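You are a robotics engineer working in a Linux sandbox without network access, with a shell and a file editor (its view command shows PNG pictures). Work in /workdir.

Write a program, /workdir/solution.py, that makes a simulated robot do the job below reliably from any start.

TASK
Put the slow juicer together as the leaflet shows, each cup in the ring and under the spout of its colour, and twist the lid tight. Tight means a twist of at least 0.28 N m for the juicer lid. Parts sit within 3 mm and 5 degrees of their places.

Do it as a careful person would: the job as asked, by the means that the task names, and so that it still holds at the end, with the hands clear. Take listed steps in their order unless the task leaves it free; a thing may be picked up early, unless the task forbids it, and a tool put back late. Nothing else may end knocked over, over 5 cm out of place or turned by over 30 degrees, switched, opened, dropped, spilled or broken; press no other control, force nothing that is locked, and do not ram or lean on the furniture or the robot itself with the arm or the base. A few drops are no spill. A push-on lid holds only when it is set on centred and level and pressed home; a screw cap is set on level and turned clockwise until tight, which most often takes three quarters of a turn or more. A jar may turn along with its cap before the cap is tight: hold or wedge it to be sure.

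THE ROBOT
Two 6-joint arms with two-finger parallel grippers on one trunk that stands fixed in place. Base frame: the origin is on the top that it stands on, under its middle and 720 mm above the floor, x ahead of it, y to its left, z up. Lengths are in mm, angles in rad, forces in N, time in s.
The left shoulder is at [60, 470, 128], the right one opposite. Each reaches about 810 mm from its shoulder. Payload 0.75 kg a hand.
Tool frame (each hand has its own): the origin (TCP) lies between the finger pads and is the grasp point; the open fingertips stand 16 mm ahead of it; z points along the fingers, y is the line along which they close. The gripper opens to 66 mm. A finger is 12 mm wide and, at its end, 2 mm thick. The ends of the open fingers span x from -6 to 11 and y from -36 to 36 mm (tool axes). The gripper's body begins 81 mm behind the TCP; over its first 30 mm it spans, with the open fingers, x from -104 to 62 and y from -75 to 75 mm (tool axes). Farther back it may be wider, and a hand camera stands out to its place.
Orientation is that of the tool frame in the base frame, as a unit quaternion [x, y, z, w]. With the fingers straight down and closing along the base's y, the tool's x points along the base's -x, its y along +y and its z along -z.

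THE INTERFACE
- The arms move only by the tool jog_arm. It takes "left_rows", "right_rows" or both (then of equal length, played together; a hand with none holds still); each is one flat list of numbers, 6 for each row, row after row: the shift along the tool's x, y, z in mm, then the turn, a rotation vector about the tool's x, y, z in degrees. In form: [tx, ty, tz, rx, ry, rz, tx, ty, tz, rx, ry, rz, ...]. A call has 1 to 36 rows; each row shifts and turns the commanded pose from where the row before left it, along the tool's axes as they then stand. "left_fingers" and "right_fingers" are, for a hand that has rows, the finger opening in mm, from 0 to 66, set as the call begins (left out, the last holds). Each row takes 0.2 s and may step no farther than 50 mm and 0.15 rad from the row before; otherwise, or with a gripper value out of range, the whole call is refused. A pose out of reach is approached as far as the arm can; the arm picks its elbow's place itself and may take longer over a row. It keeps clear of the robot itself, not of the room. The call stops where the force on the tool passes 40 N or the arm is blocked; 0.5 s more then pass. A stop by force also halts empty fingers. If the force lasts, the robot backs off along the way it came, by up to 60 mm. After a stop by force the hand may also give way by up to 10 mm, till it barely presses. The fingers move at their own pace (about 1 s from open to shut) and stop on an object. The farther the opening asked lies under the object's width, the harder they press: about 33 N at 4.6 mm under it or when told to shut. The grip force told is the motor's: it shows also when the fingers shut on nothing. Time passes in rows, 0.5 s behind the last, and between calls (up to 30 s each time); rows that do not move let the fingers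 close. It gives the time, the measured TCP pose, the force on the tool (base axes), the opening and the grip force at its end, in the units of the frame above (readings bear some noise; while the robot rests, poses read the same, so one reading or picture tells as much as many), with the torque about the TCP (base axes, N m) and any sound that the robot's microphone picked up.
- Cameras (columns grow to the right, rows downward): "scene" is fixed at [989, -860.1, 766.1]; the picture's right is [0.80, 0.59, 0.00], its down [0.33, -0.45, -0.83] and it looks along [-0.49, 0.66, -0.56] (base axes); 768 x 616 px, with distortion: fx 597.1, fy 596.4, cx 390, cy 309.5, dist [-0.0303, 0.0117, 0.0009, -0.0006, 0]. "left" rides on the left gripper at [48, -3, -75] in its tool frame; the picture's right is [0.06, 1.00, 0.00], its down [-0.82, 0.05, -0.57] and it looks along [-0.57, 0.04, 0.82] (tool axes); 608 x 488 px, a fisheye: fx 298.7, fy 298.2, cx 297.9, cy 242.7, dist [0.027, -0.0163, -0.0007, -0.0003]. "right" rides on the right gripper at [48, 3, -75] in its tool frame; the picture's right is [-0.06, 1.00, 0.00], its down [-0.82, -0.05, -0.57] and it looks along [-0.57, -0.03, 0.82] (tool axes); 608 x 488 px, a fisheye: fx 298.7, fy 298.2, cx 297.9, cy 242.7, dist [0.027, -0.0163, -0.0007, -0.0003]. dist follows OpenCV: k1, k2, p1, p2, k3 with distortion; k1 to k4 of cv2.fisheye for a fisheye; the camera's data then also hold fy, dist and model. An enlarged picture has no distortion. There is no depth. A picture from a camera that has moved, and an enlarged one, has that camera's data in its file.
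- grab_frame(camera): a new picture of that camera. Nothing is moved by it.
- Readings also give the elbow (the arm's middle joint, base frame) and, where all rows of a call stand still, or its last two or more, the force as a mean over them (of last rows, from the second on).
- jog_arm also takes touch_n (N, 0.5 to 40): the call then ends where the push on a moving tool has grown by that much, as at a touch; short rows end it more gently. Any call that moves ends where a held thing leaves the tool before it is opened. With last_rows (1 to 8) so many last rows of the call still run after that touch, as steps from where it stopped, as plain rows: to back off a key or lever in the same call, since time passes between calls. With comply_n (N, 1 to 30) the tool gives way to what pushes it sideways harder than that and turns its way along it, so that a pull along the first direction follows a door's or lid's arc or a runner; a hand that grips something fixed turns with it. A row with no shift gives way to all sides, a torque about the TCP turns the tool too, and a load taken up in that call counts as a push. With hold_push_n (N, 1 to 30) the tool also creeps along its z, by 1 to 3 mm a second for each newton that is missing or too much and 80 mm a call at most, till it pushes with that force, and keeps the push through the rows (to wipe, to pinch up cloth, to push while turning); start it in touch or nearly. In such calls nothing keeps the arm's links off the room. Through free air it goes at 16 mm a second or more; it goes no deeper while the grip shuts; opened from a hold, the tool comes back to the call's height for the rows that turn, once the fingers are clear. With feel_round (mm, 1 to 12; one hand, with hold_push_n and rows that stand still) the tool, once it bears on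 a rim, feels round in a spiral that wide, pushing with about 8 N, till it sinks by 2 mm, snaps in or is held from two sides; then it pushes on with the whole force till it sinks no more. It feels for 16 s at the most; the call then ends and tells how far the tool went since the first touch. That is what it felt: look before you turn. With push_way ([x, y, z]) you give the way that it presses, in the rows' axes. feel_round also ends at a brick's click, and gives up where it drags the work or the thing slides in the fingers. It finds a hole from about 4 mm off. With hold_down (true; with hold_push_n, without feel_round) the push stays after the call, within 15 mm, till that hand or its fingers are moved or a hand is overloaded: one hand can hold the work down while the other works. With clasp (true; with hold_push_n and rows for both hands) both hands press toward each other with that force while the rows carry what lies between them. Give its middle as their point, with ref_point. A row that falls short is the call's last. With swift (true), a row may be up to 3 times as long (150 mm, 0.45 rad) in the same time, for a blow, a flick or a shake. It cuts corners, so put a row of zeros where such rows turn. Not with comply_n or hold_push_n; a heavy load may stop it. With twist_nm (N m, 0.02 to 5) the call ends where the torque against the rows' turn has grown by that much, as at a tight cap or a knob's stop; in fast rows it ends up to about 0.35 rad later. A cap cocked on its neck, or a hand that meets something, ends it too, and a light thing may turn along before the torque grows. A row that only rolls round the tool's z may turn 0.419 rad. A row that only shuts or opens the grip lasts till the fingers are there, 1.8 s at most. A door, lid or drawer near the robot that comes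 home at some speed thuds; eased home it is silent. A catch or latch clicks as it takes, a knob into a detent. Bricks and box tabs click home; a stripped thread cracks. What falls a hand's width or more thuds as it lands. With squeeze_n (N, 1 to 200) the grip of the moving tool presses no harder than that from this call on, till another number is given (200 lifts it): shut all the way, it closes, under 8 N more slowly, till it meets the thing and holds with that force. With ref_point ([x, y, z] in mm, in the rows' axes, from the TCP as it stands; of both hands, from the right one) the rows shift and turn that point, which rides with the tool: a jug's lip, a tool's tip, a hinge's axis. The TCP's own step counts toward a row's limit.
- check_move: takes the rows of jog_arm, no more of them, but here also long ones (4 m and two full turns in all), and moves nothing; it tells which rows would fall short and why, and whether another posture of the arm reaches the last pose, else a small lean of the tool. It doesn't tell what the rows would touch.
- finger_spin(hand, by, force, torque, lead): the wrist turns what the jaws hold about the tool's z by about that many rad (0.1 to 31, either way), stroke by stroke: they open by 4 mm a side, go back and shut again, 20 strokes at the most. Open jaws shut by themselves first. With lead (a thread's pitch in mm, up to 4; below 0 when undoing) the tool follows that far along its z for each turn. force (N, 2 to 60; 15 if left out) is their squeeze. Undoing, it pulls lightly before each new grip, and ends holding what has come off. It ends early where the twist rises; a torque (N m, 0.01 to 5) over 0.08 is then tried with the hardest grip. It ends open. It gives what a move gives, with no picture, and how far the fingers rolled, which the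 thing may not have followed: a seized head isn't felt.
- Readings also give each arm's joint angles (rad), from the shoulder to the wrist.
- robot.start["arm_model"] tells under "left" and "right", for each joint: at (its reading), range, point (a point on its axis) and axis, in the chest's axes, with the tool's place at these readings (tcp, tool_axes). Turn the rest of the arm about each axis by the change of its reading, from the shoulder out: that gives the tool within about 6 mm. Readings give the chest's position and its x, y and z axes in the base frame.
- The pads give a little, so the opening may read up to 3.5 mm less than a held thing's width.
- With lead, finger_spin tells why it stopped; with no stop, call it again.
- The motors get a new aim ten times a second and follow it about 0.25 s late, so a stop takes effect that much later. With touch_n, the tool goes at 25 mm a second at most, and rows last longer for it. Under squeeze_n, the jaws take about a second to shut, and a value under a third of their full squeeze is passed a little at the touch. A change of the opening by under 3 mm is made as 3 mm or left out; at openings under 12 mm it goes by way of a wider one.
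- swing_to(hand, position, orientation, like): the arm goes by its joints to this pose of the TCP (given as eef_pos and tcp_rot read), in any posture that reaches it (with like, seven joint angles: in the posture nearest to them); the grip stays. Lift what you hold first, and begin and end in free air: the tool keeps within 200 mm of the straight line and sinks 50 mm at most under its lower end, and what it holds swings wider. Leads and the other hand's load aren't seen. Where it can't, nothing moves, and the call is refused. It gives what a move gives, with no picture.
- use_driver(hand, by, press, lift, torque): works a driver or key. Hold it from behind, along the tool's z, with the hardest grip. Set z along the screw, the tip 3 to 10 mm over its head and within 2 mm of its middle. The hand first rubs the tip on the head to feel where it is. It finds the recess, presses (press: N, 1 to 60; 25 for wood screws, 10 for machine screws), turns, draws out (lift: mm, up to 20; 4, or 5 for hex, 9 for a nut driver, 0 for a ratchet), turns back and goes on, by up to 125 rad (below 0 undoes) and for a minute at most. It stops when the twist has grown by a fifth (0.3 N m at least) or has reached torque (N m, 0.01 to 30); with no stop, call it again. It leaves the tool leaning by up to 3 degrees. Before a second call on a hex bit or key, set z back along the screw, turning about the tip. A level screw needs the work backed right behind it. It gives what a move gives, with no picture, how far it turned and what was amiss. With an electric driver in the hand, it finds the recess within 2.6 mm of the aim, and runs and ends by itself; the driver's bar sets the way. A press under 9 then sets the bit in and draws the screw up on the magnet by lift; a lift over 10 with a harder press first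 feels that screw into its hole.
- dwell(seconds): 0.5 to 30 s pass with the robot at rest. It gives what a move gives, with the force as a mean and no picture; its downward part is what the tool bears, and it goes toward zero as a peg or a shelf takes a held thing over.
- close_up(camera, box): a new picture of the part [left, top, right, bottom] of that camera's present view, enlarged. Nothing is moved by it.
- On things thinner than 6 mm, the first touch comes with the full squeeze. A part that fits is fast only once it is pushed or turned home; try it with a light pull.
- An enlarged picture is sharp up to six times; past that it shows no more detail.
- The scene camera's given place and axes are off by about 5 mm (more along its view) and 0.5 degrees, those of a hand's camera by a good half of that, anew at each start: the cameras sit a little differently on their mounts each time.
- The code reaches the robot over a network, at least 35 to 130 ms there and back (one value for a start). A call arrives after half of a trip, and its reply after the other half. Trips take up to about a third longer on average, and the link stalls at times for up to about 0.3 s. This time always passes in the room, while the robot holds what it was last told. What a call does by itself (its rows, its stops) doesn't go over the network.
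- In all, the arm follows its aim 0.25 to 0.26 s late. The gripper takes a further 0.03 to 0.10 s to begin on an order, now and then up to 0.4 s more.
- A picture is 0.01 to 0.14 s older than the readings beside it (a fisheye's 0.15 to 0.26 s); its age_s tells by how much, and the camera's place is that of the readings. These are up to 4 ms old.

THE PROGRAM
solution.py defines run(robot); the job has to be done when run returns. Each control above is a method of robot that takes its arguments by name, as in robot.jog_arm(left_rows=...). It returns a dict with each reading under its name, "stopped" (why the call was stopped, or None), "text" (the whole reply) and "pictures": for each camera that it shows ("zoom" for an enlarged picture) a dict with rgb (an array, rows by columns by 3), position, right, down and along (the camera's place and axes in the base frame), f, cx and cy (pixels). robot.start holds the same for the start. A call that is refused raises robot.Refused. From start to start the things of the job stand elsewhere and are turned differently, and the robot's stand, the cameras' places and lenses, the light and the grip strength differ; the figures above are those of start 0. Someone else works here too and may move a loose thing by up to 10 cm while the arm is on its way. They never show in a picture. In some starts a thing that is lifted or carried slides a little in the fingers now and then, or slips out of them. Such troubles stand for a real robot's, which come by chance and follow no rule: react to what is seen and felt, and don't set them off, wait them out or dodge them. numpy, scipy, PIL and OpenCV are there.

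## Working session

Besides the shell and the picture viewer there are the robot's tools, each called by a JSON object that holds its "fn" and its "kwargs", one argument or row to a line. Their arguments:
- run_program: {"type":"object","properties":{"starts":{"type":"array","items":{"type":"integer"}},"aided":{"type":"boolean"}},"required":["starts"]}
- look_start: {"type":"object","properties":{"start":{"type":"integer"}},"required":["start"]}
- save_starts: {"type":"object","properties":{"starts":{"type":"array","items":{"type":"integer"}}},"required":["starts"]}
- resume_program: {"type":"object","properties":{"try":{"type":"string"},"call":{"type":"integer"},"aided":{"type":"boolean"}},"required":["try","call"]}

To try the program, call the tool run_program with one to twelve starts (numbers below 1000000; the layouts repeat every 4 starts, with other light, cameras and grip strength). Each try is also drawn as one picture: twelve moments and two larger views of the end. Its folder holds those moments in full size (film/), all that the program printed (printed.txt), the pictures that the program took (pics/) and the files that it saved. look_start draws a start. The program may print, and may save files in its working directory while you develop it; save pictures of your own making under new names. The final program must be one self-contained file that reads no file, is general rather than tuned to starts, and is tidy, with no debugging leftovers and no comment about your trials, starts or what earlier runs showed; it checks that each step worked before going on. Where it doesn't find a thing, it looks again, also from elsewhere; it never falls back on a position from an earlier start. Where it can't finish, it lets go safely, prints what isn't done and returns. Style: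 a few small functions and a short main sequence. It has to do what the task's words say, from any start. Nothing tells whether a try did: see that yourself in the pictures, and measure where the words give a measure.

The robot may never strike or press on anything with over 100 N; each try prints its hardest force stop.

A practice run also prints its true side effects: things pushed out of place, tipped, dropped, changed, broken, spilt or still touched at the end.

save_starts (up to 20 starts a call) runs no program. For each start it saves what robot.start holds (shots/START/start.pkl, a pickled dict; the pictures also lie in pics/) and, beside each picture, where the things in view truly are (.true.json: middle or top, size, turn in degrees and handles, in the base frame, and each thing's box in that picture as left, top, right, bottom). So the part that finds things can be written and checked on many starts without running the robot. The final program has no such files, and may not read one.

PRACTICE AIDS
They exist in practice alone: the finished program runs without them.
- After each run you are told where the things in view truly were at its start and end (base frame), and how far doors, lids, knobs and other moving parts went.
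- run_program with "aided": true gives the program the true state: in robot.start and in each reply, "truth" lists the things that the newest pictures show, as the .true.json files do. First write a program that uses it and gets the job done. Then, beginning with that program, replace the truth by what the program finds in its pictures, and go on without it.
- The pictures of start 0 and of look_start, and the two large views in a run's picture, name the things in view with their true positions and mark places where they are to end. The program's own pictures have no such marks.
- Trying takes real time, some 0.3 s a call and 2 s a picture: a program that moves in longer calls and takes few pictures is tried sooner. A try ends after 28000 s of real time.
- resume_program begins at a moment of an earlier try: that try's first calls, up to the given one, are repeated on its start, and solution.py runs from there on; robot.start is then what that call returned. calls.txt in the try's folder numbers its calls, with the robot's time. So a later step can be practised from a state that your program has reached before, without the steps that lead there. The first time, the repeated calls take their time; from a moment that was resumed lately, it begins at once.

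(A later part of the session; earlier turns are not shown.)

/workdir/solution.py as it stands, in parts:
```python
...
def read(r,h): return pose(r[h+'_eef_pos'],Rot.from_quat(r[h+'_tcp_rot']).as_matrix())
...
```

{"fn": "run_program", "kwargs": {
  "starts": [4]
}}

```text
start 4: the program ran to its end; ended at 56 s after 64 calls; force stops 0; side effects: none; picture: runs/007_start4/film.png
truly, at the start (base frame, mm): juicer motor middle [470.0, -50.0, 87.0], turned 89.0 degrees; juice cup middle [537.0, -410.0, 56.0], turned 90.0 degrees; pulp cup middle [548.0, 354.0, 56.0], turned 99.0 degrees; juicer drum middle [399.0, -340.0, 51.0], turned 90.0 degrees; juicer strainer middle [561.0, 214.0, 46.0], turned 99.0 degrees; juicer auger middle [537.0, -280.0, 51.0], turned 90.0 degrees; juicer pusher middle [416.0, 168.0, 50.0], turned 99.0 degrees; juicer lid middle [407.0, 308.0, 51.0], turned 99.0 degrees; grey draining board middle [477.0, 264.0, 4.0], turned 99.0 degrees; juicer leaflet middle [187.0, -25.0, 133.0], turned 95.0 degrees; white draining board middle [459.0, -340.0, 4.0], turned 90.0 degrees
truly, at the end (base frame, mm): juicer motor middle [470.0, -50.0, 87.0], turned 89.0 degrees; juice cup middle [537.0, -410.0, 56.0], turned 90.0 degrees; pulp cup middle [548.0, 354.0, 56.0], turned 99.0 degrees; juicer drum middle [399.0, -340.0, 51.0], turned 90.0 degrees; juicer strainer middle [561.0, 214.0, 46.0], turned 99.0 degrees; juicer auger middle [537.0, -280.0, 51.0], turned 90.0 degrees; juicer pusher middle [416.0, 168.0, 50.0], turned 99.0 degrees; juicer lid middle [407.0, 308.0, 51.0], turned 99.0 degrees; grey draining board middle [477.0, 264.0, 4.0], turned 99.0 degrees; juicer leaflet middle [187.0, -25.0,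 133.0], turned 95.0 degrees; white draining board middle [459.0, -340.0, 4.0], turned 90.0 degrees
```

```bash
cd /workdir; cat runs/007*/log.txt; ls runs/007*/pics | grep png | tr '\n' ' '
```

```text
zero right 0.8 err [0.1 0.1 0.1] [0. 0. 0.] F [-0.6, -0.5, -1.0] [-0.06, -0.04, -0.03] None []
time_s: 0.8
left_eef_pos: [364.6, 261.3, 262.1]
left_tcp_rot: [0.002, 1.0, 0.007, -0.007]
left_contact_force: [0.3, 0.0, -0.6]
left_mean force: [-0.31, 0.36, -0.13]
left_ft_torque: [-0.04, -0.04, -0.02]
left_width: 65.9
left_grasp_force: 0.0
left_joint angles: [0.602, 0.052, 0.0, 1.393, -0.003, 1.716, 0.597]
left_elbow: [122.1, 427.0, 424.0]
right_eef_pos: [379.7, -643.8, 250.5]
right_tcp_rot: [0.003, 1.0, 0.006, -0.013]
right_contact_force: [-0.6, -0.5, -1.0]
right_mean force: [0.0, 0.31, -0.27]
right_ft_torque: [-0.06, -0.04, -0.03]
right_width: 65.9
right_grasp_force: 0.1
right_joint angles: [-0.496, 0.037, 0.0, 1.452, -0.003, 1.682, -0.492]
right_elbow: [122.0, -504.2, 426.0]
right joints allow a turn about the tool's z of: [3.491, -2.443]
chest position: [0.1, 0.0, 128.1]
chest axes: [[1.0, 0.0, 0.0], [0.0, 1.0, 0.0], [0.0, 0.0, 1.0]]
zero right 1.6 err [0.1 0.1 0.1] [0. 0. 0.] F [0.0, 0.2, -0.2] [-0.07, -0.04, -0.04] None []
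big right 5.8 err [ -3.1  -3.6 -10.1] [-1.93  0.4  -0.24] F [-2.6, -2.8, -1.0] [-0.07, 0.1, 0.03] None []
taken ['stopped', 'text', 'taken', 'pictures']
2.71 times; it has an f, cx and cy of its own {'position': array([ 330.8, -194.2,  264. ]), 'right': array([-0.68,  0.74,  0.03]), 'down': array([0.1 , 0.06, 0.99]), 'along': array([ 0.73,  0.67, -0.11]), 'f': 810.0, 'cx': 296.9, 'cy': 497.0, 'age_s': 0.191} {'position': array([ 330.7, -194.3,  264. ]), 'right': array([-0.68,  0.74,  0.03]), 'down': array([0.1 , 0.06, 0.99]), 'along': array([ 0.73,  0.67, -0.11]), 'f': 298.7, 'cx': 297.9, 'cy': 242.7, 'fy': 298.2, 'dist': array([ 0.03, -0.02, -0.  , -0.  ]), 'model': 'fisheye', 'age_s': 0.191}
zero right 6.8 err [-3.  -2.8 -9.7] [-1.77  0.3  -0.18] F [-3.1, -3.0, -1.7] [-0.05, 0.07, 0.04] None []
zero right 7.5 err [-2.9 -2.7 -9.6] [-1.77  0.3  -0.18] F [-2.9, -2.8, -1.4] [-0.11, 0.07, -0.07] None []
ax0 1 right 8.3 err [-3.8 -1.5 -9.8] [-1.76  0.41 -0.02] F [-3.8, -2.7, -1.0] [-0.05, 0.05, -0.07] None []
ax0 1 right 9.3 err [-4.8 -0.4 -9.8] [-1.62  0.36  0.01] F [-3.7, -1.5, -0.6] [-0.06, 0.06, -0.07] None []
ax0 1 right 10.1 err [-5.3  0.4 -9.8] [-1.65  0.29  0.14] F [-3.8, -2.1, -1.4] [-0.09, 0.08, -0.03] None []
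ax0 1 right 10.9 err [ -5.1  -0.1 -10. ] [-1.7   0.27  0.  ] F [-3.7, -3.4, -1.4] [-0.06, 0.06, -0.02] None []
ax0 1 right 11.7 err [-5.5  0.2 -9.9] [-1.65  0.29  0.14] F [-3.5, -1.6, -1.2] [-0.04, 0.07, -0.02] None []
ax0 1 right 12.5 err [ -5.   -0.3 -10.2] [-1.65  0.29  0.14] F [-3.7, -2.0, -0.6] [-0.02, 0.03, -0.03] None []
ax0 -1 right 13.3 err [-3.2 -0.4 -9.6] [-1.79  0.24  0.19] F [-2.6, -2.4, -0.6] [0.04, 0.01, 0.03] None []
ax0 -1 right 14.1 err [-1.4 -0.6 -9.5] [-1.76  0.02  0.02] F [-0.1, -1.0, -0.1] [-0.05, 0.0, 0.02] None []
ax0 -1 right 14.9 err [ 0.3 -0.8 -9.5] [-1.76  0.02  0.02] F [1.4, 0.9, 0.7] [-0.03, 0.03, 0.07] None []
ax0 -1 right 15.7 err [ 1.8 -0.9 -9.7] [-1.87  0.14 -0.14] F [4.3, 1.7, 0.4] [-0.03, 0.03, 0.01] None []
ax0 -1 right 16.4 err [  1.9  -0.4 -11.6] [-1.91  0.24 -0.13] F [4.7, 3.8, 0.3] [-0.07, 0.06, 0.09] None []
ax0 -1 right 17.2 err [  2.   -0.2 -12.2] [-2.02  0.36 -0.29] F [4.9, 1.9, 1.0] [-0.11, 0.04, 0.06] None []
ax1 1 right 18.0 err [  1.6  -1.3 -12.1] [-1.91  0.24 -0.13] F [3.2, 1.1, 1.3] [-0.11, 0.07, 0.02] None []
ax1 1 right 18.8 err [  0.7  -2.  -11.9] [-2.01  0.2  -0.17] F [1.3, 0.8, -1.1] [-0.03, 0.03, 0.02] None []
ax1 1 right 19.6 err [  0.1  -2.6 -11.8] [-2.01  0.2  -0.17] F [0.0, -0.9, -1.6] [-0.06, -0.01, 0.02] None []
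ax1 1 right 20.4 err [ -0.6  -3.6 -11.4] [-2.01  0.2  -0.17] F [-1.3, -3.1, -1.5] [-0.03, 0.01, 0.04] None []
ax1 1 right 21.2 err [-0.5 -4.1 -9.7] [-1.79  0.06 -0.26] F [-1.8, -3.5, -2.4] [0.01, -0.04, 0.08] None []
ax1 1 right 22.0 err [-0.6 -4.7 -9.5] [-1.79  0.06 -0.26] F [-2.5, -2.7, -1.3] [0.0, -0.03, 0.05] None []
ax1 -1 right 22.8 err [-0.5 -3.1 -9.4] [-1.79  0.06 -0.26] F [-2.3, -4.2, -1.7] [0.01, -0.05, 0.04] None []
ax1 -1 right 23.6 err [-0.6 -1.5 -9.3] [-1.67  0.06 -0.17] F [0.7, 0.6, 1.1] [-0.07, 0.01, -0.01] None []
ax1 -1 right 24.4 err [-1.2  0.8 -9.5] [-1.64  0.24 -0.15] F [1.0, 2.1, 0.8] [-0.02, 0.07, -0.05] None []
ax1 -1 right 25.2 err [ -1.5   2.1 -10.6] [-1.68  0.34 -0.13] F [2.4, 3.3, 1.4] [-0.05, 0.08, -0.06] None []
ax1 -1 right 25.9 err [ -1.3   3.2 -10.7] [-1.65  0.29  0.14] F [2.6, 3.0, 1.3] [0.0, 0.06, -0.06] None []
ax1 -1 right 26.7 err [ -1.9   3.9 -11.8] [-1.85  0.49  0.1 ] F [3.1, 4.8, 0.8] [-0.05, 0.02, -0.04] None []
ax2 1 right 27.5 err [ -2.1   3.5 -13.5] [-1.85  0.49  0.1 ] F [2.3, 3.7, -1.5] [0.08, -0.06, -0.03] None []
ax2 1 right 28.3 err [ -2.5   2.7 -14.5] [-1.9   0.63  0.07] F [0.7, 3.2, -0.2] [0.07, -0.08, -0.01] None []
ax2 1 right 29.1 err [ -2.8   2.3 -16.4] [-2.08  0.67  0.14] F [0.1, 0.0, -2.3] [0.11, -0.02, -0.01] None []
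ax2 1 right 29.9 err [ -3.2   1.8 -17.7] [-2.12  0.77  0.16] F [-0.2, 0.3, -2.4] [0.13, -0.07, -0.02] None []
ax2 1 right 30.7 err [ -3.2   1.5 -18.3] [-2.18  0.91  0.14] F [0.5, 0.2, -3.1] [0.06, -0.03, 0.0] None []
ax2 1 right 31.5 err [ -2.8   1.8 -18.1] [-2.18  0.91  0.14] F [-0.1, 0.7, -2.6] [0.07, 0.0, -0.04] None []
ax2 -1 right 32.3 err [ -2.8   1.7 -16.4] [-2.18  0.91  0.14] F [0.7, 0.8, -2.0] [-0.06, 0.08, -0.04] None []
ax2 -1 right 33.1 err [ -2.5   2.1 -13.6] [-1.99  0.71  0.19] F [1.1, 2.6, 0.8] [-0.08, 0.08, -0.04] None []
ax2 -1 right 33.9 err [ -1.9   2.7 -11.6] [-1.75  0.53  0.14] F [1.8, 3.0, 0.5] [-0.08, 0.08, -0.04] None []
ax2 -1 right 34.6 err [-1.6  3.  -9.8] [-1.65  0.29  0.14] F [2.5, 3.9, 0.6] [-0.04, 0.09, -0.01] None []
ax2 -1 right 35.5 err [-1.5  3.  -8.9] [-1.52  0.24  0.17] F [2.1, 2.6, 2.6] [-0.06, 0.06, -0.01] None []
ax2 -1 right 36.2 err [-1.6  2.8 -7.8] [-1.52  0.24  0.17] F [1.6, 3.2, 1.8] [-0.06, 0.11, -0.04] None []
w66 right 37.0 err [-1.6  2.7 -8.1] [-1.52  0.24  0.17] F [1.4, 1.9, 1.4] [-0.1, 0.09, -0.04] None []
w40 right 39.9 err [-2.   2.9 -8.8] [-1.52  0.24  0.17] F [2.1, 2.9, 2.1] [-0.07, 0.11, -0.03] None []
w20 right 42.7 err [-2.2  2.9 -9.2] [-1.5   0.19  0.21] F [1.2, 2.2, 0.8] [-0.05, 0.01, -0.09] None []
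w0 right 45.5 err [-2.4  2.7 -9.3] [-1.49  0.31  0.37] F [1.7, 2.9, 0.4] [-0.05, 0.03, -0.03] None []
w66 right 48.8 err [-1.2  1.  -9.5] [-1.69 -0.    0.2 ] F [1.2, 2.4, 0.8] [-0.06, 0.0, -0.07] None []
big left 53.7 err [-1.7 -1.2  4.1] [ 0.18 -0.39 -0.48] F [0.5, 0.2, 1.7] [0.05, 0.07, 0.0] None []
big left 55.8 err [ 0.  -1.3 -2.4] [ 0.12  0.48 -0.27] F [3.7, -0.8, -0.5] [-0.02, -0.05, -0.03] None []
{'stopped': None, 'text': 'left hand would fall short: row 1 (row 1: joint 2 at its end (1 is at the shoulder); short by 21.0 mm and 0.0 rad; no clear posture reaches the last pose from here)', 'left hand would fall short': 'row 1 (row 1: joint 2 at its end (1 is at the shoulder); short by 21.0 mm and 0.0 rad; no clear posture reaches the last pose from here)', 'pictures': {}}
000_left.png 000_right.png 000_scene.png 005_right.png 006_zoom.png 053_right.png 056_right.png 060_right.png 063_right.png 067_right.png 069_left.png 072_left.png 074_scene.png 
```

```bash
cd /workdir; cat > dev/mont.py <<'E'
import sys,cv2,numpy as np
def mont(ims,cols,w,out='/workdir/tmp/a.png'):
    ims=[cv2.imread(i) if isinstance(i,str) else i for i in ims]
    h=int(w*0.8)
    ims=[cv2.resize(i,(w,h),interpolation=cv2.INTER_AREA) for i in ims]
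    while len(ims)%cols: ims.append(np.zeros_like(ims[0]))
    cv2.imwrite(out,np.vstack([np.hstack(ims[i:i+cols]) for i in range(0,len(ims),cols)]))
if __name__=='__main__': mont(sys.argv[3:],int(sys.argv[1]),int(sys.argv[2]))
E
cd runs/007_start4/pics; python3 /workdir/dev/mont.py 3 560 005_right.png 056_right.png 063_right.png 069_left.png 072_left.png 074_scene.png
```

```text
(no output)
```

View /workdir/tmp/a.png

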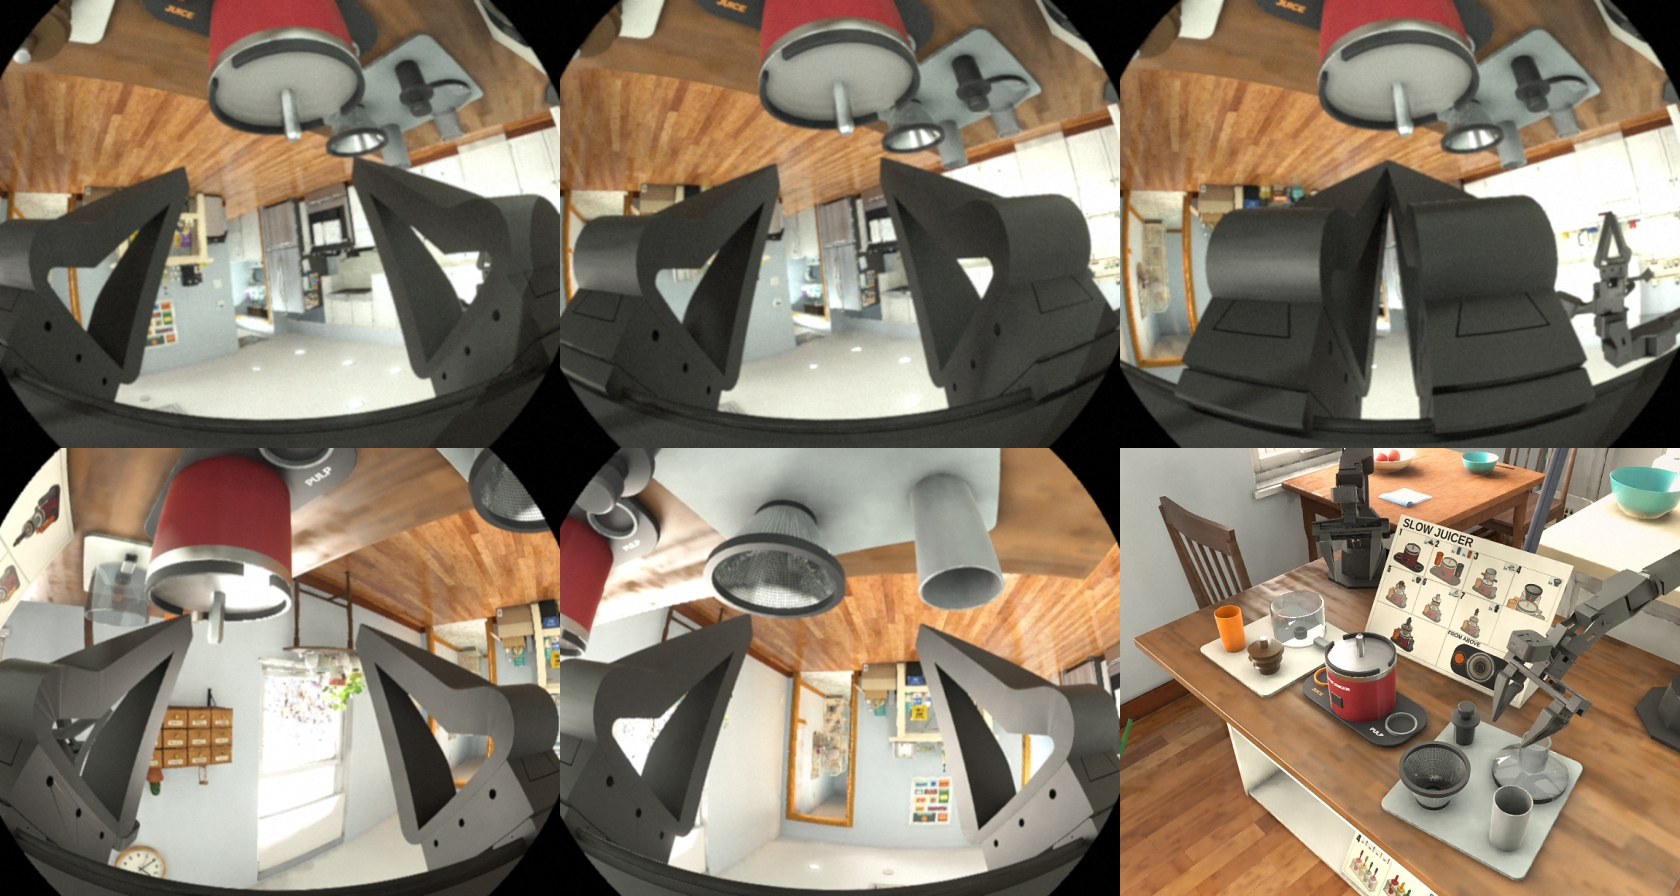

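```bash
cd /workdir
cat > dev/p1_geo.py <<'E'
"""Assemble the slow juicer: cups, drum, strainer, auger, lid (twisted tight), pusher.

Lengths are in mm.  A pose is a 4 x 4 matrix; a part's origin is the middle of its foot, z up.
The arms' readings are too rough for the fits, so every grasp and placement is steered by
fitting edge models of the parts to enlarged pictures of the scene camera and the hand cameras.
"""
import cv2
import numpy as np
from scipy.spatial import ConvexHull
from scipy.spatial.transform import Rotation

UP = np.array([0.0, 0.0, 1.0])
DEG = np.pi / 180


# ---------------------------------------------------------------- poses

def pose(p=(0, 0, 0), turn=(0, 0, 0)):
    T = np.eye(4)
    T[:3, :3] = Rotation.from_rotvec(turn).as_matrix()
    T[:3, 3] = p
    return T


def about(point, turn, shift=(0, 0, 0)):
    """The motion that turns about a point and then shifts."""
    return pose(np.add(point, shift), turn) @ pose(-np.asarray(point, float))


def apply(T, points):
    return np.asarray(points, float) @ T[:3, :3].T + T[:3, 3]


def inv(T):
    return np.linalg.inv(T)


def norm(v):
    return np.linalg.norm(v, axis=-1)


def unit(v):
    return v / np.maximum(norm(v)[..., None], 1e-9)


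def rotvec(T):
    return Rotation.from_matrix(T[:3, :3]).as_rotvec()


def heading(v):
    return np.arctan2(v[1], v[0])


def wrap(angle):
    return (angle + np.pi) % (2 * np.pi) - np.pi


def lean(T):
    return np.arccos(np.clip(T[2, 2], -1, 1))


E
cat > dev/p2_shape.py <<'E'
# ---------------------------------------------------------------- shapes

class Shape:
    """Edges to look for (points, tangents, cone sides) and the solids that hide edges."""

    def __init__(self):
        self.points, self.tangents = np.zeros((0, 3)), np.zeros((0, 3))
        self.sides, self.cones, self.hulls = [], [], []

    def path(self, corners, spacing=3.0):
        corners = np.asarray(corners, float)
        run = np.r_[0, np.cumsum(norm(np.diff(corners, axis=0)))]
        count = max(int(run[-1] / spacing), 1)
        at = (np.arange(count) + 0.5) * run[-1] / count
        leg = np.searchsorted(run, at) - 1
        along = unit(corners[leg + 1] - corners[leg])
        self.points = np.r_[self.points, corners[leg] + along * (at - run[leg])[:, None]]
        self.tangents = np.r_[self.tangents, along]
        return self

    def arc(self, r, z, x=0.0, start=0.0, end=360.0):
        a = np.linspace(start, end, 200) * DEG
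        return self.path(np.c_[x + r * np.cos(a), r * np.sin(a), z + 0 * a], np.clip(r / 8, 1.5, 4))

    def circles(self, *circles, x=0.0):
        for r, z in circles:
            self.arc(r, z, x)
        return self

    def walls(self, *profile):
        """Turned surfaces whose outline is an edge."""
        self.sides += [(*a, *b) for a, b in zip(profile, profile[1:])]
        return self

    def solid(self, *profile):
        """Turned surfaces that can't be seen through."""
        self.cones += [(*a, *b) for a, b in zip(profile, profile[1:])]
        return self

    def block(self, corners):
        self.hulls.append(ConvexHull(corners).equations)
        return self

    def edges(self, eye):
        """Edge points and their tangents, as seen from a point in the shape's frame."""
        points, tangents = [self.points], [self.tangents]
        for r0, z0, r1, z1 in self.sides:
            cos = (r0 + (r1 - r0) / (z1 - z0) * (eye[2] - z0)) / max(norm(eye[:2]), 1e-6)
            if abs(cos) >= 1:
                continue
            count = max(int(abs(z1 - z0) / 2.5), 1)
            share = (np.arange(count)[:, None] + 0.5) / count
            for a in heading(eye) + np.array([1, -1]) * np.arccos(cos):
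                low = np.array([r0 * np.cos(a), r0 * np.sin(a), z0])
                high = np.array([r1 * np.cos(a), r1 * np.sin(a), z1])
                points.append(low + share * (high - low))
                tangents.append(np.tile(unit(high - low), (count, 1)))
        return np.concatenate(points), np.concatenate(tangents)

    def hides(self, points, eye):
        """Which of the points lie behind the shape's solids (all in the shape's frame)."""
        far = norm(eye - points)
        ray = unit(eye - points)
        hidden = np.zeros(len(points), bool)
        with np.errstate(divide="ignore", invalid="ignore"):
            for r0, z0, r1, z1 in self.cones:
                if z0 == z1:
                    t = (z0 - points[:, 2]) / ray[:, 2]
                    r = norm(points[:, :2] + t[:, None] * ray[:, :2])
                    hidden |= (t > 1) & (t < far) & ((r - r0) * (r - r1) < 0)
                    continue
                slope = (r1 - r0) / (z1 - z0)
                r, grow = r0 + slope * (points[:, 2] - z0), slope * ray[:, 2]
                a = (ray[:, :2] ** 2).sum(1) - grow ** 2
                b = (ray[:, :2] * points[:, :2]).sum(1) - r * grow
                root = np.sqrt(b * b - a * ((points[:, :2] ** 2).sum(1) - r * r))
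                for t in ((-b - root) / a, (-b + root) / a):
                    z = points[:, 2] + t * ray[:, 2]
                    hidden |= (t > 1) & (t < far) & ((z - z0) * (z - z1) < 0)
            for faces in self.hulls:
                rate = ray @ faces[:, :3].T + 1e-12
                t = -(points @ faces[:, :3].T + faces[:, 3]) / rate
                enter = np.where(rate < 0, t, 1).max(1)
                leave = np.where(rate > 0, t, np.inf).min(1)
                hidden |= np.maximum(enter, 1) < np.minimum(leave, far)
        return hidden


class Body:
    def __init__(self, shape, T=None, name=""):
        self.shape, self.T, self.name = shape, T, name


def box(x, y, z):
    return [(a, b, c) for a in x for b in y for c in z]


E
cat > dev/p4_fit.py <<'E'
# ---------------------------------------------------------------- pictures and model fitting

class View:
    """A picture with its camera's lens and pose (x right, y down, z along)."""

    def __init__(self, picture, correction=np.eye(4)):
        told = np.eye(4)
        axes = np.column_stack([picture[k] for k in ("right", "down", "along")])
        told[:3, :3] = Rotation.from_matrix(axes).as_matrix()
        told[:3, 3] = picture["position"]
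        self.T, self.told = correction @ told, told
        self.focal = np.array([picture["f"], picture.get("fy", picture["f"])])
        self.middle = np.array([picture["cx"], picture["cy"]])
        self.model, self.dist = picture.get("model"), picture.get("dist")
        self.rgb = np.asarray(picture["rgb"])
        self.size = np.array(self.rgb.shape[1::-1])
        self.blurs = {}

    def project(self, points):
        p = (np.asarray(points, float) - self.T[:3, 3]) @ self.T[:3, :3]
        if self.model == "fisheye":
            off = np.arctan2(norm(p[..., :2]), p[..., 2])
            bent = np.minimum(off, 1.5) ** 2
            flat = unit(p[..., :2]) * (off * np.polyval([*self.dist[::-1], 1], bent))[..., None]
            return self.middle + self.focal * flat
        flat = p[..., :2] / np.maximum(p[..., 2:], 1e-3)
        if self.dist is not None:
            k1, k2, p1, p2, k3 = self.dist
            x, y = flat[..., 0], flat[..., 1]
            rr = np.minimum(x * x + y * y, 2)
            skew = np.stack([2 * p1 * x * y + p2 * (rr + 2 * x * x),
                             p1 * (rr + 2 * y * y) + 2 * p2 * x * y], -1)
            flat = flat * np.polyval([k3, k2, k1, 1], rr)[..., None] + skew
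        return self.middle + self.focal * flat

    def shows(self, pixels, margin=4):
        inside = ((pixels > margin) & (pixels < self.size - 1 - margin)).all(-1)
        if self.model == "fisheye":
            inside &= norm((pixels - self.middle) / self.focal) < 1.08
        return inside

    def sample(self, pixels, blur):
        """Colours at an array (a, b, 2) of pixels, on a scale that brings out dark edges."""
        level = 2 ** (round(2 * np.log2(blur)) / 2)
        if level not in self.blurs:
            tone = np.log(self.rgb.astype(np.float32) + 40)
            self.blurs[level] = cv2.GaussianBlur(tone, (0, 0), level)
        return cv2.remap(self.blurs[level], pixels.astype(np.float32), None, cv2.INTER_LINEAR,
                         borderMode=cv2.BORDER_REPLICATE)


def visible_edges(view, body, others):
    """The body's edge points that the view shows: places, pixels and normals in the picture."""
    eye = view.T[:3, 3]
    points, tangents = body.shape.edges(apply(inv(body.T), eye))
    points, tangents = apply(body.T, points), tangents @ body.T[:3, :3].T
    keep = view.shows(view.project(points))
    for other in others:
        if keep.any():
            back = inv(other.T)
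            keep[keep] = ~other.shape.hides(apply(back, points[keep]), apply(back, eye))
    points, tangents = points[keep], tangents[keep]
    pixels = view.project(points)
    along = unit(view.project(points + 0.1 * tangents) - pixels)
    return points, pixels, along[:, ::-1] * [1, -1]


TICKS = np.arange(-16, 17)


def edge_profiles(view, pixels, normals, step):
    """Edge strength (0 to 1) at TICKS steps across each edge point."""
    across = pixels[:, None] + normals[:, None] * step * np.arange(-17, 18)[:, None]
    along = (normals[:, ::-1] * [1, -1])[:, None] * max(step, 1.5)
    colour = sum(view.sample(across + k * along, max(0.7 * step, 0.7)) for k in (-1, 0, 1)) / 3
    rise = norm(colour[:, 2:] - colour[:, :-2]) * max(1, 1 / step)
    return rise / (rise + 0.08)


class Freedom:
    """Views and bodies that may move as one: by `shift` mm, and by `turn` degrees about a pivot."""

    def __init__(self, members, pivot, shift, turn):
        self.members, self.pivot = members, np.array(pivot, float)
        self.spread = np.r_[np.ones(3) * shift, np.ones(3) * turn * DEG]
        self.moved = np.zeros(6)

    def slopes(self, view, body, points, push):
        sign = (body in self.members) - (view in self.members)
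        return sign * np.c_[push, np.cross(points - self.pivot, push)] * self.spread

    def move(self, amount):
        step = amount * self.spread
        for member in self.members:
            member.T = about(self.pivot, step[3:], step[:3]) @ member.T
        self.pivot = self.pivot + step[:3]
        self.moved += amount


def measure(views, bodies, others, freedoms, reach):
    """For all visible edge points: profile, its slopes by the freedoms (in ticks), and owner."""
    profiles, slopes, owners = [np.zeros((0, len(TICKS)))], [np.zeros((0, 6 * len(freedoms)))], []
    for v, view in enumerate(views):
        for b, body in enumerate(bodies):
            points, pixels, normals = visible_edges(view, body, bodies + others)
            if len(points) < 3:
                continue
            push = np.stack([((view.project(points + 0.1 * axis) - pixels) * normals).sum(1) / 0.1
                             for axis in np.eye(3)], 1)
            step = max(reach * np.median(norm(push)) / TICKS[-1], 0.5)
            profiles.append(edge_profiles(view, pixels, normals, step))
            slopes.append(np.hstack([f.slopes(view, body, points, push / step) for f in freedoms]))
            owners += [(v, b)] * len(points)
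    return np.concatenate(profiles), np.concatenate(slopes), np.array(owners).reshape(-1, 2)


def peaks(profiles):
    """Place (in ticks) and strength of each profile's local maxima; strength is 0 elsewhere."""
    low, mid, high = profiles[:, :-2], profiles[:, 1:-1], profiles[:, 2:]
    top = (mid > low) & (mid >= high) & (mid > 0.2)
    place = TICKS[1:-1] + top * 0.5 * (high - low) / np.maximum(2 * mid - low - high, 1e-6)
    return place, top * mid


def search(profiles, slopes, moved, rng):
    """The best of many random moves, drawn ever closer round the best ones so far."""
    worth = profiles - profiles.mean(1, keepdims=True)
    pick = rng.permutation(len(worth))[:500]
    worth, slopes = np.pad(worth[pick], ((0, 0), (1, 1))), slopes[pick]
    count = slopes.shape[1]
    cover = np.linalg.inv(np.eye(count) + slopes.T @ slopes / len(slopes) / 90)
    best = np.zeros(count)
    for draws in (3000, 1000, 1000, 1000, 1000):
        tries = best + rng.standard_normal((draws, count)) @ np.linalg.cholesky(cover).T
        tries[0] = best
        ticks = np.clip(np.rint(tries @ slopes.T).astype(int) + TICKS[-1] + 1, 0, len(TICKS) + 1)
        score = worth[np.arange(len(worth)), ticks].mean(1) - 0.002 * ((tries + moved) ** 2).sum(1)
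        elite = tries[np.argsort(-score)[:25]]
        best = elite[0]
        cover = 0.6 * (elite - best).T @ (elite - best) / len(elite) + 0.1 * cover
    return best


def settle(profiles, slopes, moved, start, widths):
    """Least squares on the edges near the model, in a window that narrows."""
    place, strength = peaks(profiles)
    amount, matrix = start, np.eye(len(start))
    for width in widths:
        miss = place - (slopes @ amount)[:, None]
        share = strength ** 2 * np.exp(-0.5 * (miss / width) ** 2)
        share /= share.sum(1, keepdims=True) + 0.1
        weight = share.sum(1) / (3 * width) ** 2
        matrix = np.eye(len(amount)) + slopes.T @ (slopes * weight[:, None])
        pull = slopes.T @ (share * miss).sum(1) / (3 * width) ** 2
        amount = amount + np.linalg.solve(matrix, pull - moved - amount)
    return amount, matrix


def fit(views, bodies, others, freedoms, reach):
    """Move the freedoms till the bodies' edges lie on the pictures', from up to `reach` mm off.

    `others` only hide edges.  Returns how well each body matches in each view (0 to 1, nan if
    it is out of sight)."""
    rng = np.random.default_rng(0)
    reaches = [reach / 2 ** k for k in range(6) if reach / 2 ** k > 2.5] + [2.0, 2.0]
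    for reach in reaches:
        profiles, slopes, owners = measure(views, bodies, others, freedoms, reach)
        if len(profiles) < 10:
            return np.full((len(views), len(bodies)), np.nan)
        moved = np.concatenate([f.moved for f in freedoms])
        start = search(profiles, slopes, moved, rng) if reach > 2.5 else 0 * moved
        amount, _ = settle(profiles, slopes, moved, start, (2, 2, 1.5, 1.5, 1.2, 1.2))
        for freedom, part in zip(freedoms, amount.reshape(-1, 6)):
            freedom.move(part)
    place, strength = peaks(profiles)
    hit = (strength * (abs(place - (slopes @ amount)[:, None]) < 2)).max(1) > 0.25
    match = np.full((len(views), len(bodies)), np.nan)
    for owner in np.unique(owners, axis=0):
        mine = (owners == owner).all(1)
        if mine.sum() >= 12:
            match[tuple(owner)] = hit[mine].mean()
    return match


E
cat > dev/p3_parts.py <<'E'
def cup_shape():
    return (Shape().circles((25, 0), (27.5, 95), (26, 95)).walls((25, 0), (27.5, 95))
            .solid((0, 0), (25, 0), (27.5, 95), (26, 95)))
def drum_shape():
    return (Shape().circles((61, 0), (61, 85), (58.5, 85), (14, 18), (9, 18)).walls((61, 0), (61, 85)))
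def strainer_shape():
    return (Shape().circles((58, 75), (50, 75), (58, 68), (30, 0), (16, 0), (16, 6))
            .solid((16, 6), (16, 0), (30, 0), (30, 8), (52, 68), (58, 68), (58, 75), (50, 75), (50, 68), (28, 6), (16, 6)))
def auger_shape():
    return (Shape().circles((8, 85), (8, 66), (36, 58)).walls((8, 66), (8, 85)).solid((0,0),(18, 0), (36, 58), (8, 66), (8, 85), (0, 85)))
def pusher_shape():
    return (Shape().circles((19, 0), (27, 58), (27, 62), (15.5, 84), (15.5, 74)).walls((19, 0), (19, 58))
            .solid((0,0),(19, 0), (19, 58), (27, 58), (27, 62), (11, 62), (11, 74), (15.5, 74), (15.5, 84), (0, 84)))
def lid_shape():
    return (Shape().circles((65.5, 0), (65.5, 12), (23, 85), (20, 85)).walls((23, 28), (23, 85)).solid((65.5, 0), (65.5, 12)))
def motor_shape():
    s=Shape().circles((67.5,10),(67.5,133),(5,173)).walls((67.5,10),(67.5,133)).solid((67.5,10),(67.5,133),(0,133))
    for r in (62,67): s.arc(r,141,0,15,165).arc(r,141,0,195,345)
    for x in (-103,103): s.circles((31.5,16),(27.5,16),x=x)
    return s
SHAPES = {"juice cup": cup_shape(), "pulp cup": cup_shape(), "drum": drum_shape(), "strainer": strainer_shape(),
          "auger": auger_shape(), "pusher": pusher_shape(), "lid": lid_shape(), "motor": motor_shape()}
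E
cat > dev/lib.py <<'E'
import glob,pickle,sys,time,json
sys.path.insert(0,'/workdir/dev')
for f in sorted(glob.glob('/workdir/dev/p[1-8]*.py')): exec(compile(open(f).read(),f,'exec'))
from mont import mont
np.set_printoptions(precision=2,suppress=True,linewidth=200)
def overlay(view,bodies,others=(),crop=None,col=(0,255,0),scale=1):
    im=cv2.cvtColor(view.rgb,cv2.COLOR_RGB2BGR).copy()
    if scale!=1: im=cv2.resize(im,None,fx=scale,fy=scale,interpolation=cv2.INTER_CUBIC)
    allp=[]
    for b in bodies:
        _,px,_=visible_edges(view,b,list(bodies)+list(others)); px=(px+.5)*scale-.5; allp.append(px)
        for p in px: cv2.circle(im,(int(round(p[0]*16)),int(round(p[1]*16))),16,col,-1,cv2.LINE_AA,4)
    if crop:
        p=np.concatenate(allp); c=(p.min(0)+p.max(0))/2; h=max((np.ptp(p[:,0]))/1.25,np.ptp(p[:,1]))/2*crop
        s=614/(2*h)
        im=cv2.warpAffine(im,np.array([[s,0,384-s*c[0]],[0,s,307-s*c[1]]]),(768,614),flags=cv2.INTER_LINEAR)
    return im
def nm(t): return t['name'].replace('juicer ','')
def truth_pose(t): return pose([*t['centre'][:2],t['foot_top_z'][0]],UP*t['yaw']*DEG)
E
cat > dev/geo1.py <<'E'
from lib import *
ims={}
data={}
for d in sorted(glob.glob('/workdir/runs/006_*')):
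    z=pickle.load(open(d+'/zooms.pkl','rb'))
    views=[View(p) for t,p in z]; bodies=[Body(SHAPES[nm(t)],truth_pose(t),nm(t)) for t,p in z]
    t0=time.time()
    cam=Freedom(views,[470,0,50],8,0.6)
    m=fit(views,bodies,[],[cam],24)
    fr=[Freedom(views,[470,0,50],5,0.5)]+[Freedom([b],b.T[:3,3],[.5,.5,0],[0,0,.5]) for b in bodies]
    m=fit(views,bodies,[],fr,4)
    print(d[-8:],np.diag(m),cam.moved*cam.spread/[1,1,1,DEG,DEG,DEG],round(time.time()-t0,1))
    for v,b in zip(views,bodies): ims.setdefault(b.name,[]).append(overlay(v,[b],bodies,1.15))
    data[d]=([v.T for v in views],[b.T for b in bodies])
pickle.dump(data,open('/workdir/tmp/geo.pkl','wb'))
pickle.dump(ims,open('/workdir/tmp/ims.pkl','wb'))
mont([ims[k][2] for k in ims if k!='juice cup'],4,480)
E
cd dev; python3 geo1.py
```

```text
_start10 [0.45 0.49 0.55 0.43 0.64 0.42 0.53 0.5 ] [-5.81  6.18 -7.02 -0.76  0.41 -0.13] 1.5
_start13 [0.51 0.55 0.68 0.53 0.43 0.61 0.4  0.42] [ 9.39  4.5   0.94 -0.08 -0.03 -0.04] 1.5
_start15 [0.47 0.46 0.6  0.49 0.6  0.59 0.58 0.36] [-1.34  4.22 -7.89  0.09  0.16  0.51] 1.3
_start16 [0.49 0.56 0.62 0.48 0.54 0.41 0.45 0.58] [-6.4   2.07  3.52 -0.13  0.5   0.19] 1.2
_start17 [0.5  0.52 0.52 0.42 0.54 0.55 0.39 0.3 ] [-4.92 -3.93 -5.34 -0.33  0.51 -0.14] 1.0
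6_start4 [0.5  0.54 0.42 0.48 0.71 0.54 0.44 0.37] [3.43 1.89 1.83 0.51 0.15 0.11] 1.0
6_start5 [0.54 0.62 0.59 0.48 0.8  0.62 0.6  0.54] [-11.12  -2.65   4.46   0.24   0.78   0.26] 1.1
6_start9 [0.49 0.52 0.52 0.41 0.69 0.47 0.51 0.46] [-1.3   5.47  4.22 -0.02  0.54 -0.1 ] 1.0
```

View /workdir/tmp/a.png

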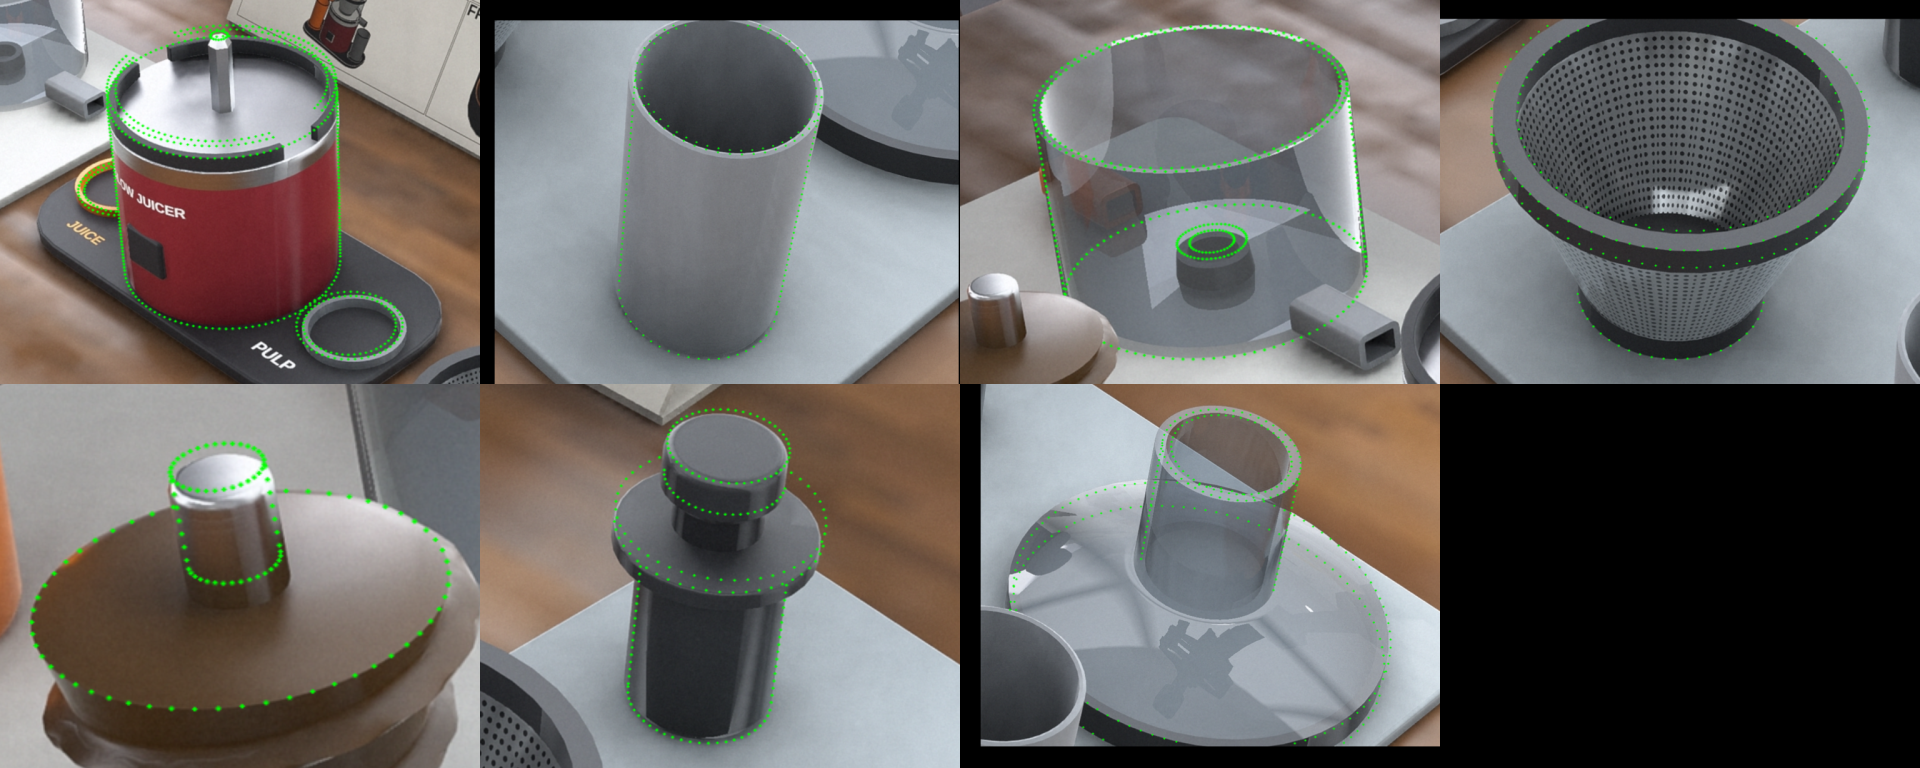

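```bash
cd /workdir/dev; cat > geo2.py <<'E'
from lib import *
from scipy.ndimage import maximum_filter
data=pickle.load(open('/workdir/tmp/geo.pkl','rb'))
lim={'cup':(20,32,-4,100),'drum':(4,66,-4,90),'strainer':(10,62,-4,80),'auger':(4,44,-4,90),'pusher':(6,30,-4,90),'lid':(15,70,-4,90),'motor':(55,72,4,146),'ring':(22,36,4,24)}
acc={}
for d,(vT,bT) in data.items():
    z=pickle.load(open(d+'/zooms.pkl','rb'))
    for (t,p),T,B in zip(z,vT,bT):
        v=View(p); v.T=T
        n=nm(t); n='cup' if 'cup' in n else n
        g=np.log(v.rgb.astype(np.float32)+40); g=cv2.GaussianBlur(g,(0,0),0.8)
        gx=cv2.Sobel(g,-1,1,0)/4; gy=cv2.Sobel(g,-1,0,1)/4
        for n,off in ([(n,0)]+([('ring',RX if T[1,3]>0 else -RX) for RX in [float(sys.argv[1])]] if n=='motor' else [])):
            r0,r1,z0,z1=lim[n]; rs=np.arange(r0,r1,.25); zs=np.arange(z0,z1,.25)
            R,Z=np.meshgrid(rs,zs); A=np.zeros(R.shape)
            for a in np.arange(0,360,6)*DEG:
                P=apply(B,np.stack([off+R*np.cos(a),R*np.sin(a),Z],-1)); tg=B[:3,:3]@[-np.sin(a),np.cos(a),0]
                px=v.project(P); al=unit(v.project(P+.1*tg)-px); px=px.astype(np.float32)
                e=norm(cv2.remap(gx,px,None,1)*al[...,1:]-cv2.remap(gy,px,None,1)*al[...,:1])
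                e2=norm(cv2.remap(gx,px,None,1)*al[...,:1]+cv2.remap(gy,px,None,1)*al[...,1:])
                e=np.maximum(e-1.5*e2,0)
                A+=e/(e+.08)/60
            acc.setdefault(n,[]).append(A)
out=[]
for n,As in acc.items():
    A=np.mean(As,0); r0,r1,z0,z1=lim[n]
    pk=np.argwhere((A==maximum_filter(A,7))); pk=sorted(pk,key=lambda i:-A[tuple(i)])[:11]
    print(n,' '.join(f"({r0+.25*j},{z0+.25*i}):{A[i,j]:.2f}" for i,j in pk))
    im=cv2.resize(np.clip(A[::-1]*500,0,255).astype(np.uint8),None,fx=1.3,fy=1.3)
    out.append(np.pad(im,((760-im.shape[0],0),(0,6)),constant_values=128))
cv2.imwrite('/workdir/tmp/a.png',np.hstack(out))
E
python3 geo2.py 104
```

```text
motor (63.25,133.25):0.61 (67.5,133.5):0.54 (67.5,124.0):0.52 (68.75,125.25):0.52 (68.0,111.5):0.50 (65.5,120.0):0.48 (63.0,117.25):0.47 (61.25,118.75):0.46 (58.75,126.25):0.46 (70.25,129.0):0.44 (65.75,130.75):0.40
ring (29.0,14.75):0.63 (28.25,7.5):0.51 (24.0,9.5):0.50 (33.5,10.5):0.47 (29.0,4.25):0.46
cup (27.5,95.0):0.68 (25.0,-0.25):0.25 (28.5,85.25):0.16 (28.0,82.0):0.15 (24.25,83.0):0.14 (28.0,78.75):0.14 (27.75,77.25):0.14 (27.75,72.25):0.14 (27.75,65.5):0.13 (27.75,70.25):0.13 (27.75,68.5):0.13
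drum (14.75,13.75):0.48 (61.75,84.5):0.48 (58.75,84.5):0.40 (10.5,13.75):0.36 (60.75,0.0):0.32 (15.5,3.25):0.31 (15.75,0.25):0.28 (59.25,4.25):0.27 (15.75,10.75):0.24 (12.25,12.25):0.23 (9.0,18.0):0.22
strainer (50.75,74.75):0.64 (57.75,74.75):0.64 (57.75,65.75):0.49 (50.75,65.75):0.47 (30.5,8.75):0.38 (30.0,0.25):0.38 (29.5,7.25):0.38 (46.75,70.0):0.38 (54.5,61.75):0.37 (48.5,72.0):0.33 (52.75,59.5):0.32
auger (9.0,82.0):0.57 (36.25,58.25):0.49 (9.0,61.0):0.30 (39.25,55.5):0.28 (40.5,54.25):0.28 (35.75,50.25):0.22 (38.75,44.5):0.21 (34.0,48.75):0.21 (38.25,43.25):0.21 (39.75,48.0):0.21 (40.0,49.5):0.20
pusher (15.5,82.75):0.49 (26.75,57.75):0.43 (19.0,0.25):0.34 (19.25,2.75):0.32 (27.25,54.25):0.31 (14.75,-2.5):0.27 (11.0,57.75):0.25 (15.75,73.25):0.24 (11.75,60.0):0.22 (17.25,86.75):0.18 (18.25,85.5):0.17
lid (24.5,86.0):0.47 (20.75,86.0):0.45 (66.5,13.25):0.42 (24.5,31.25):0.37 (22.75,84.25):0.31 (65.75,0.25):0.28 (22.0,87.5):0.28 (69.0,9.5):0.25 (62.5,13.5):0.24 (64.5,15.0):0.22 (69.25,4.75):0.21
```

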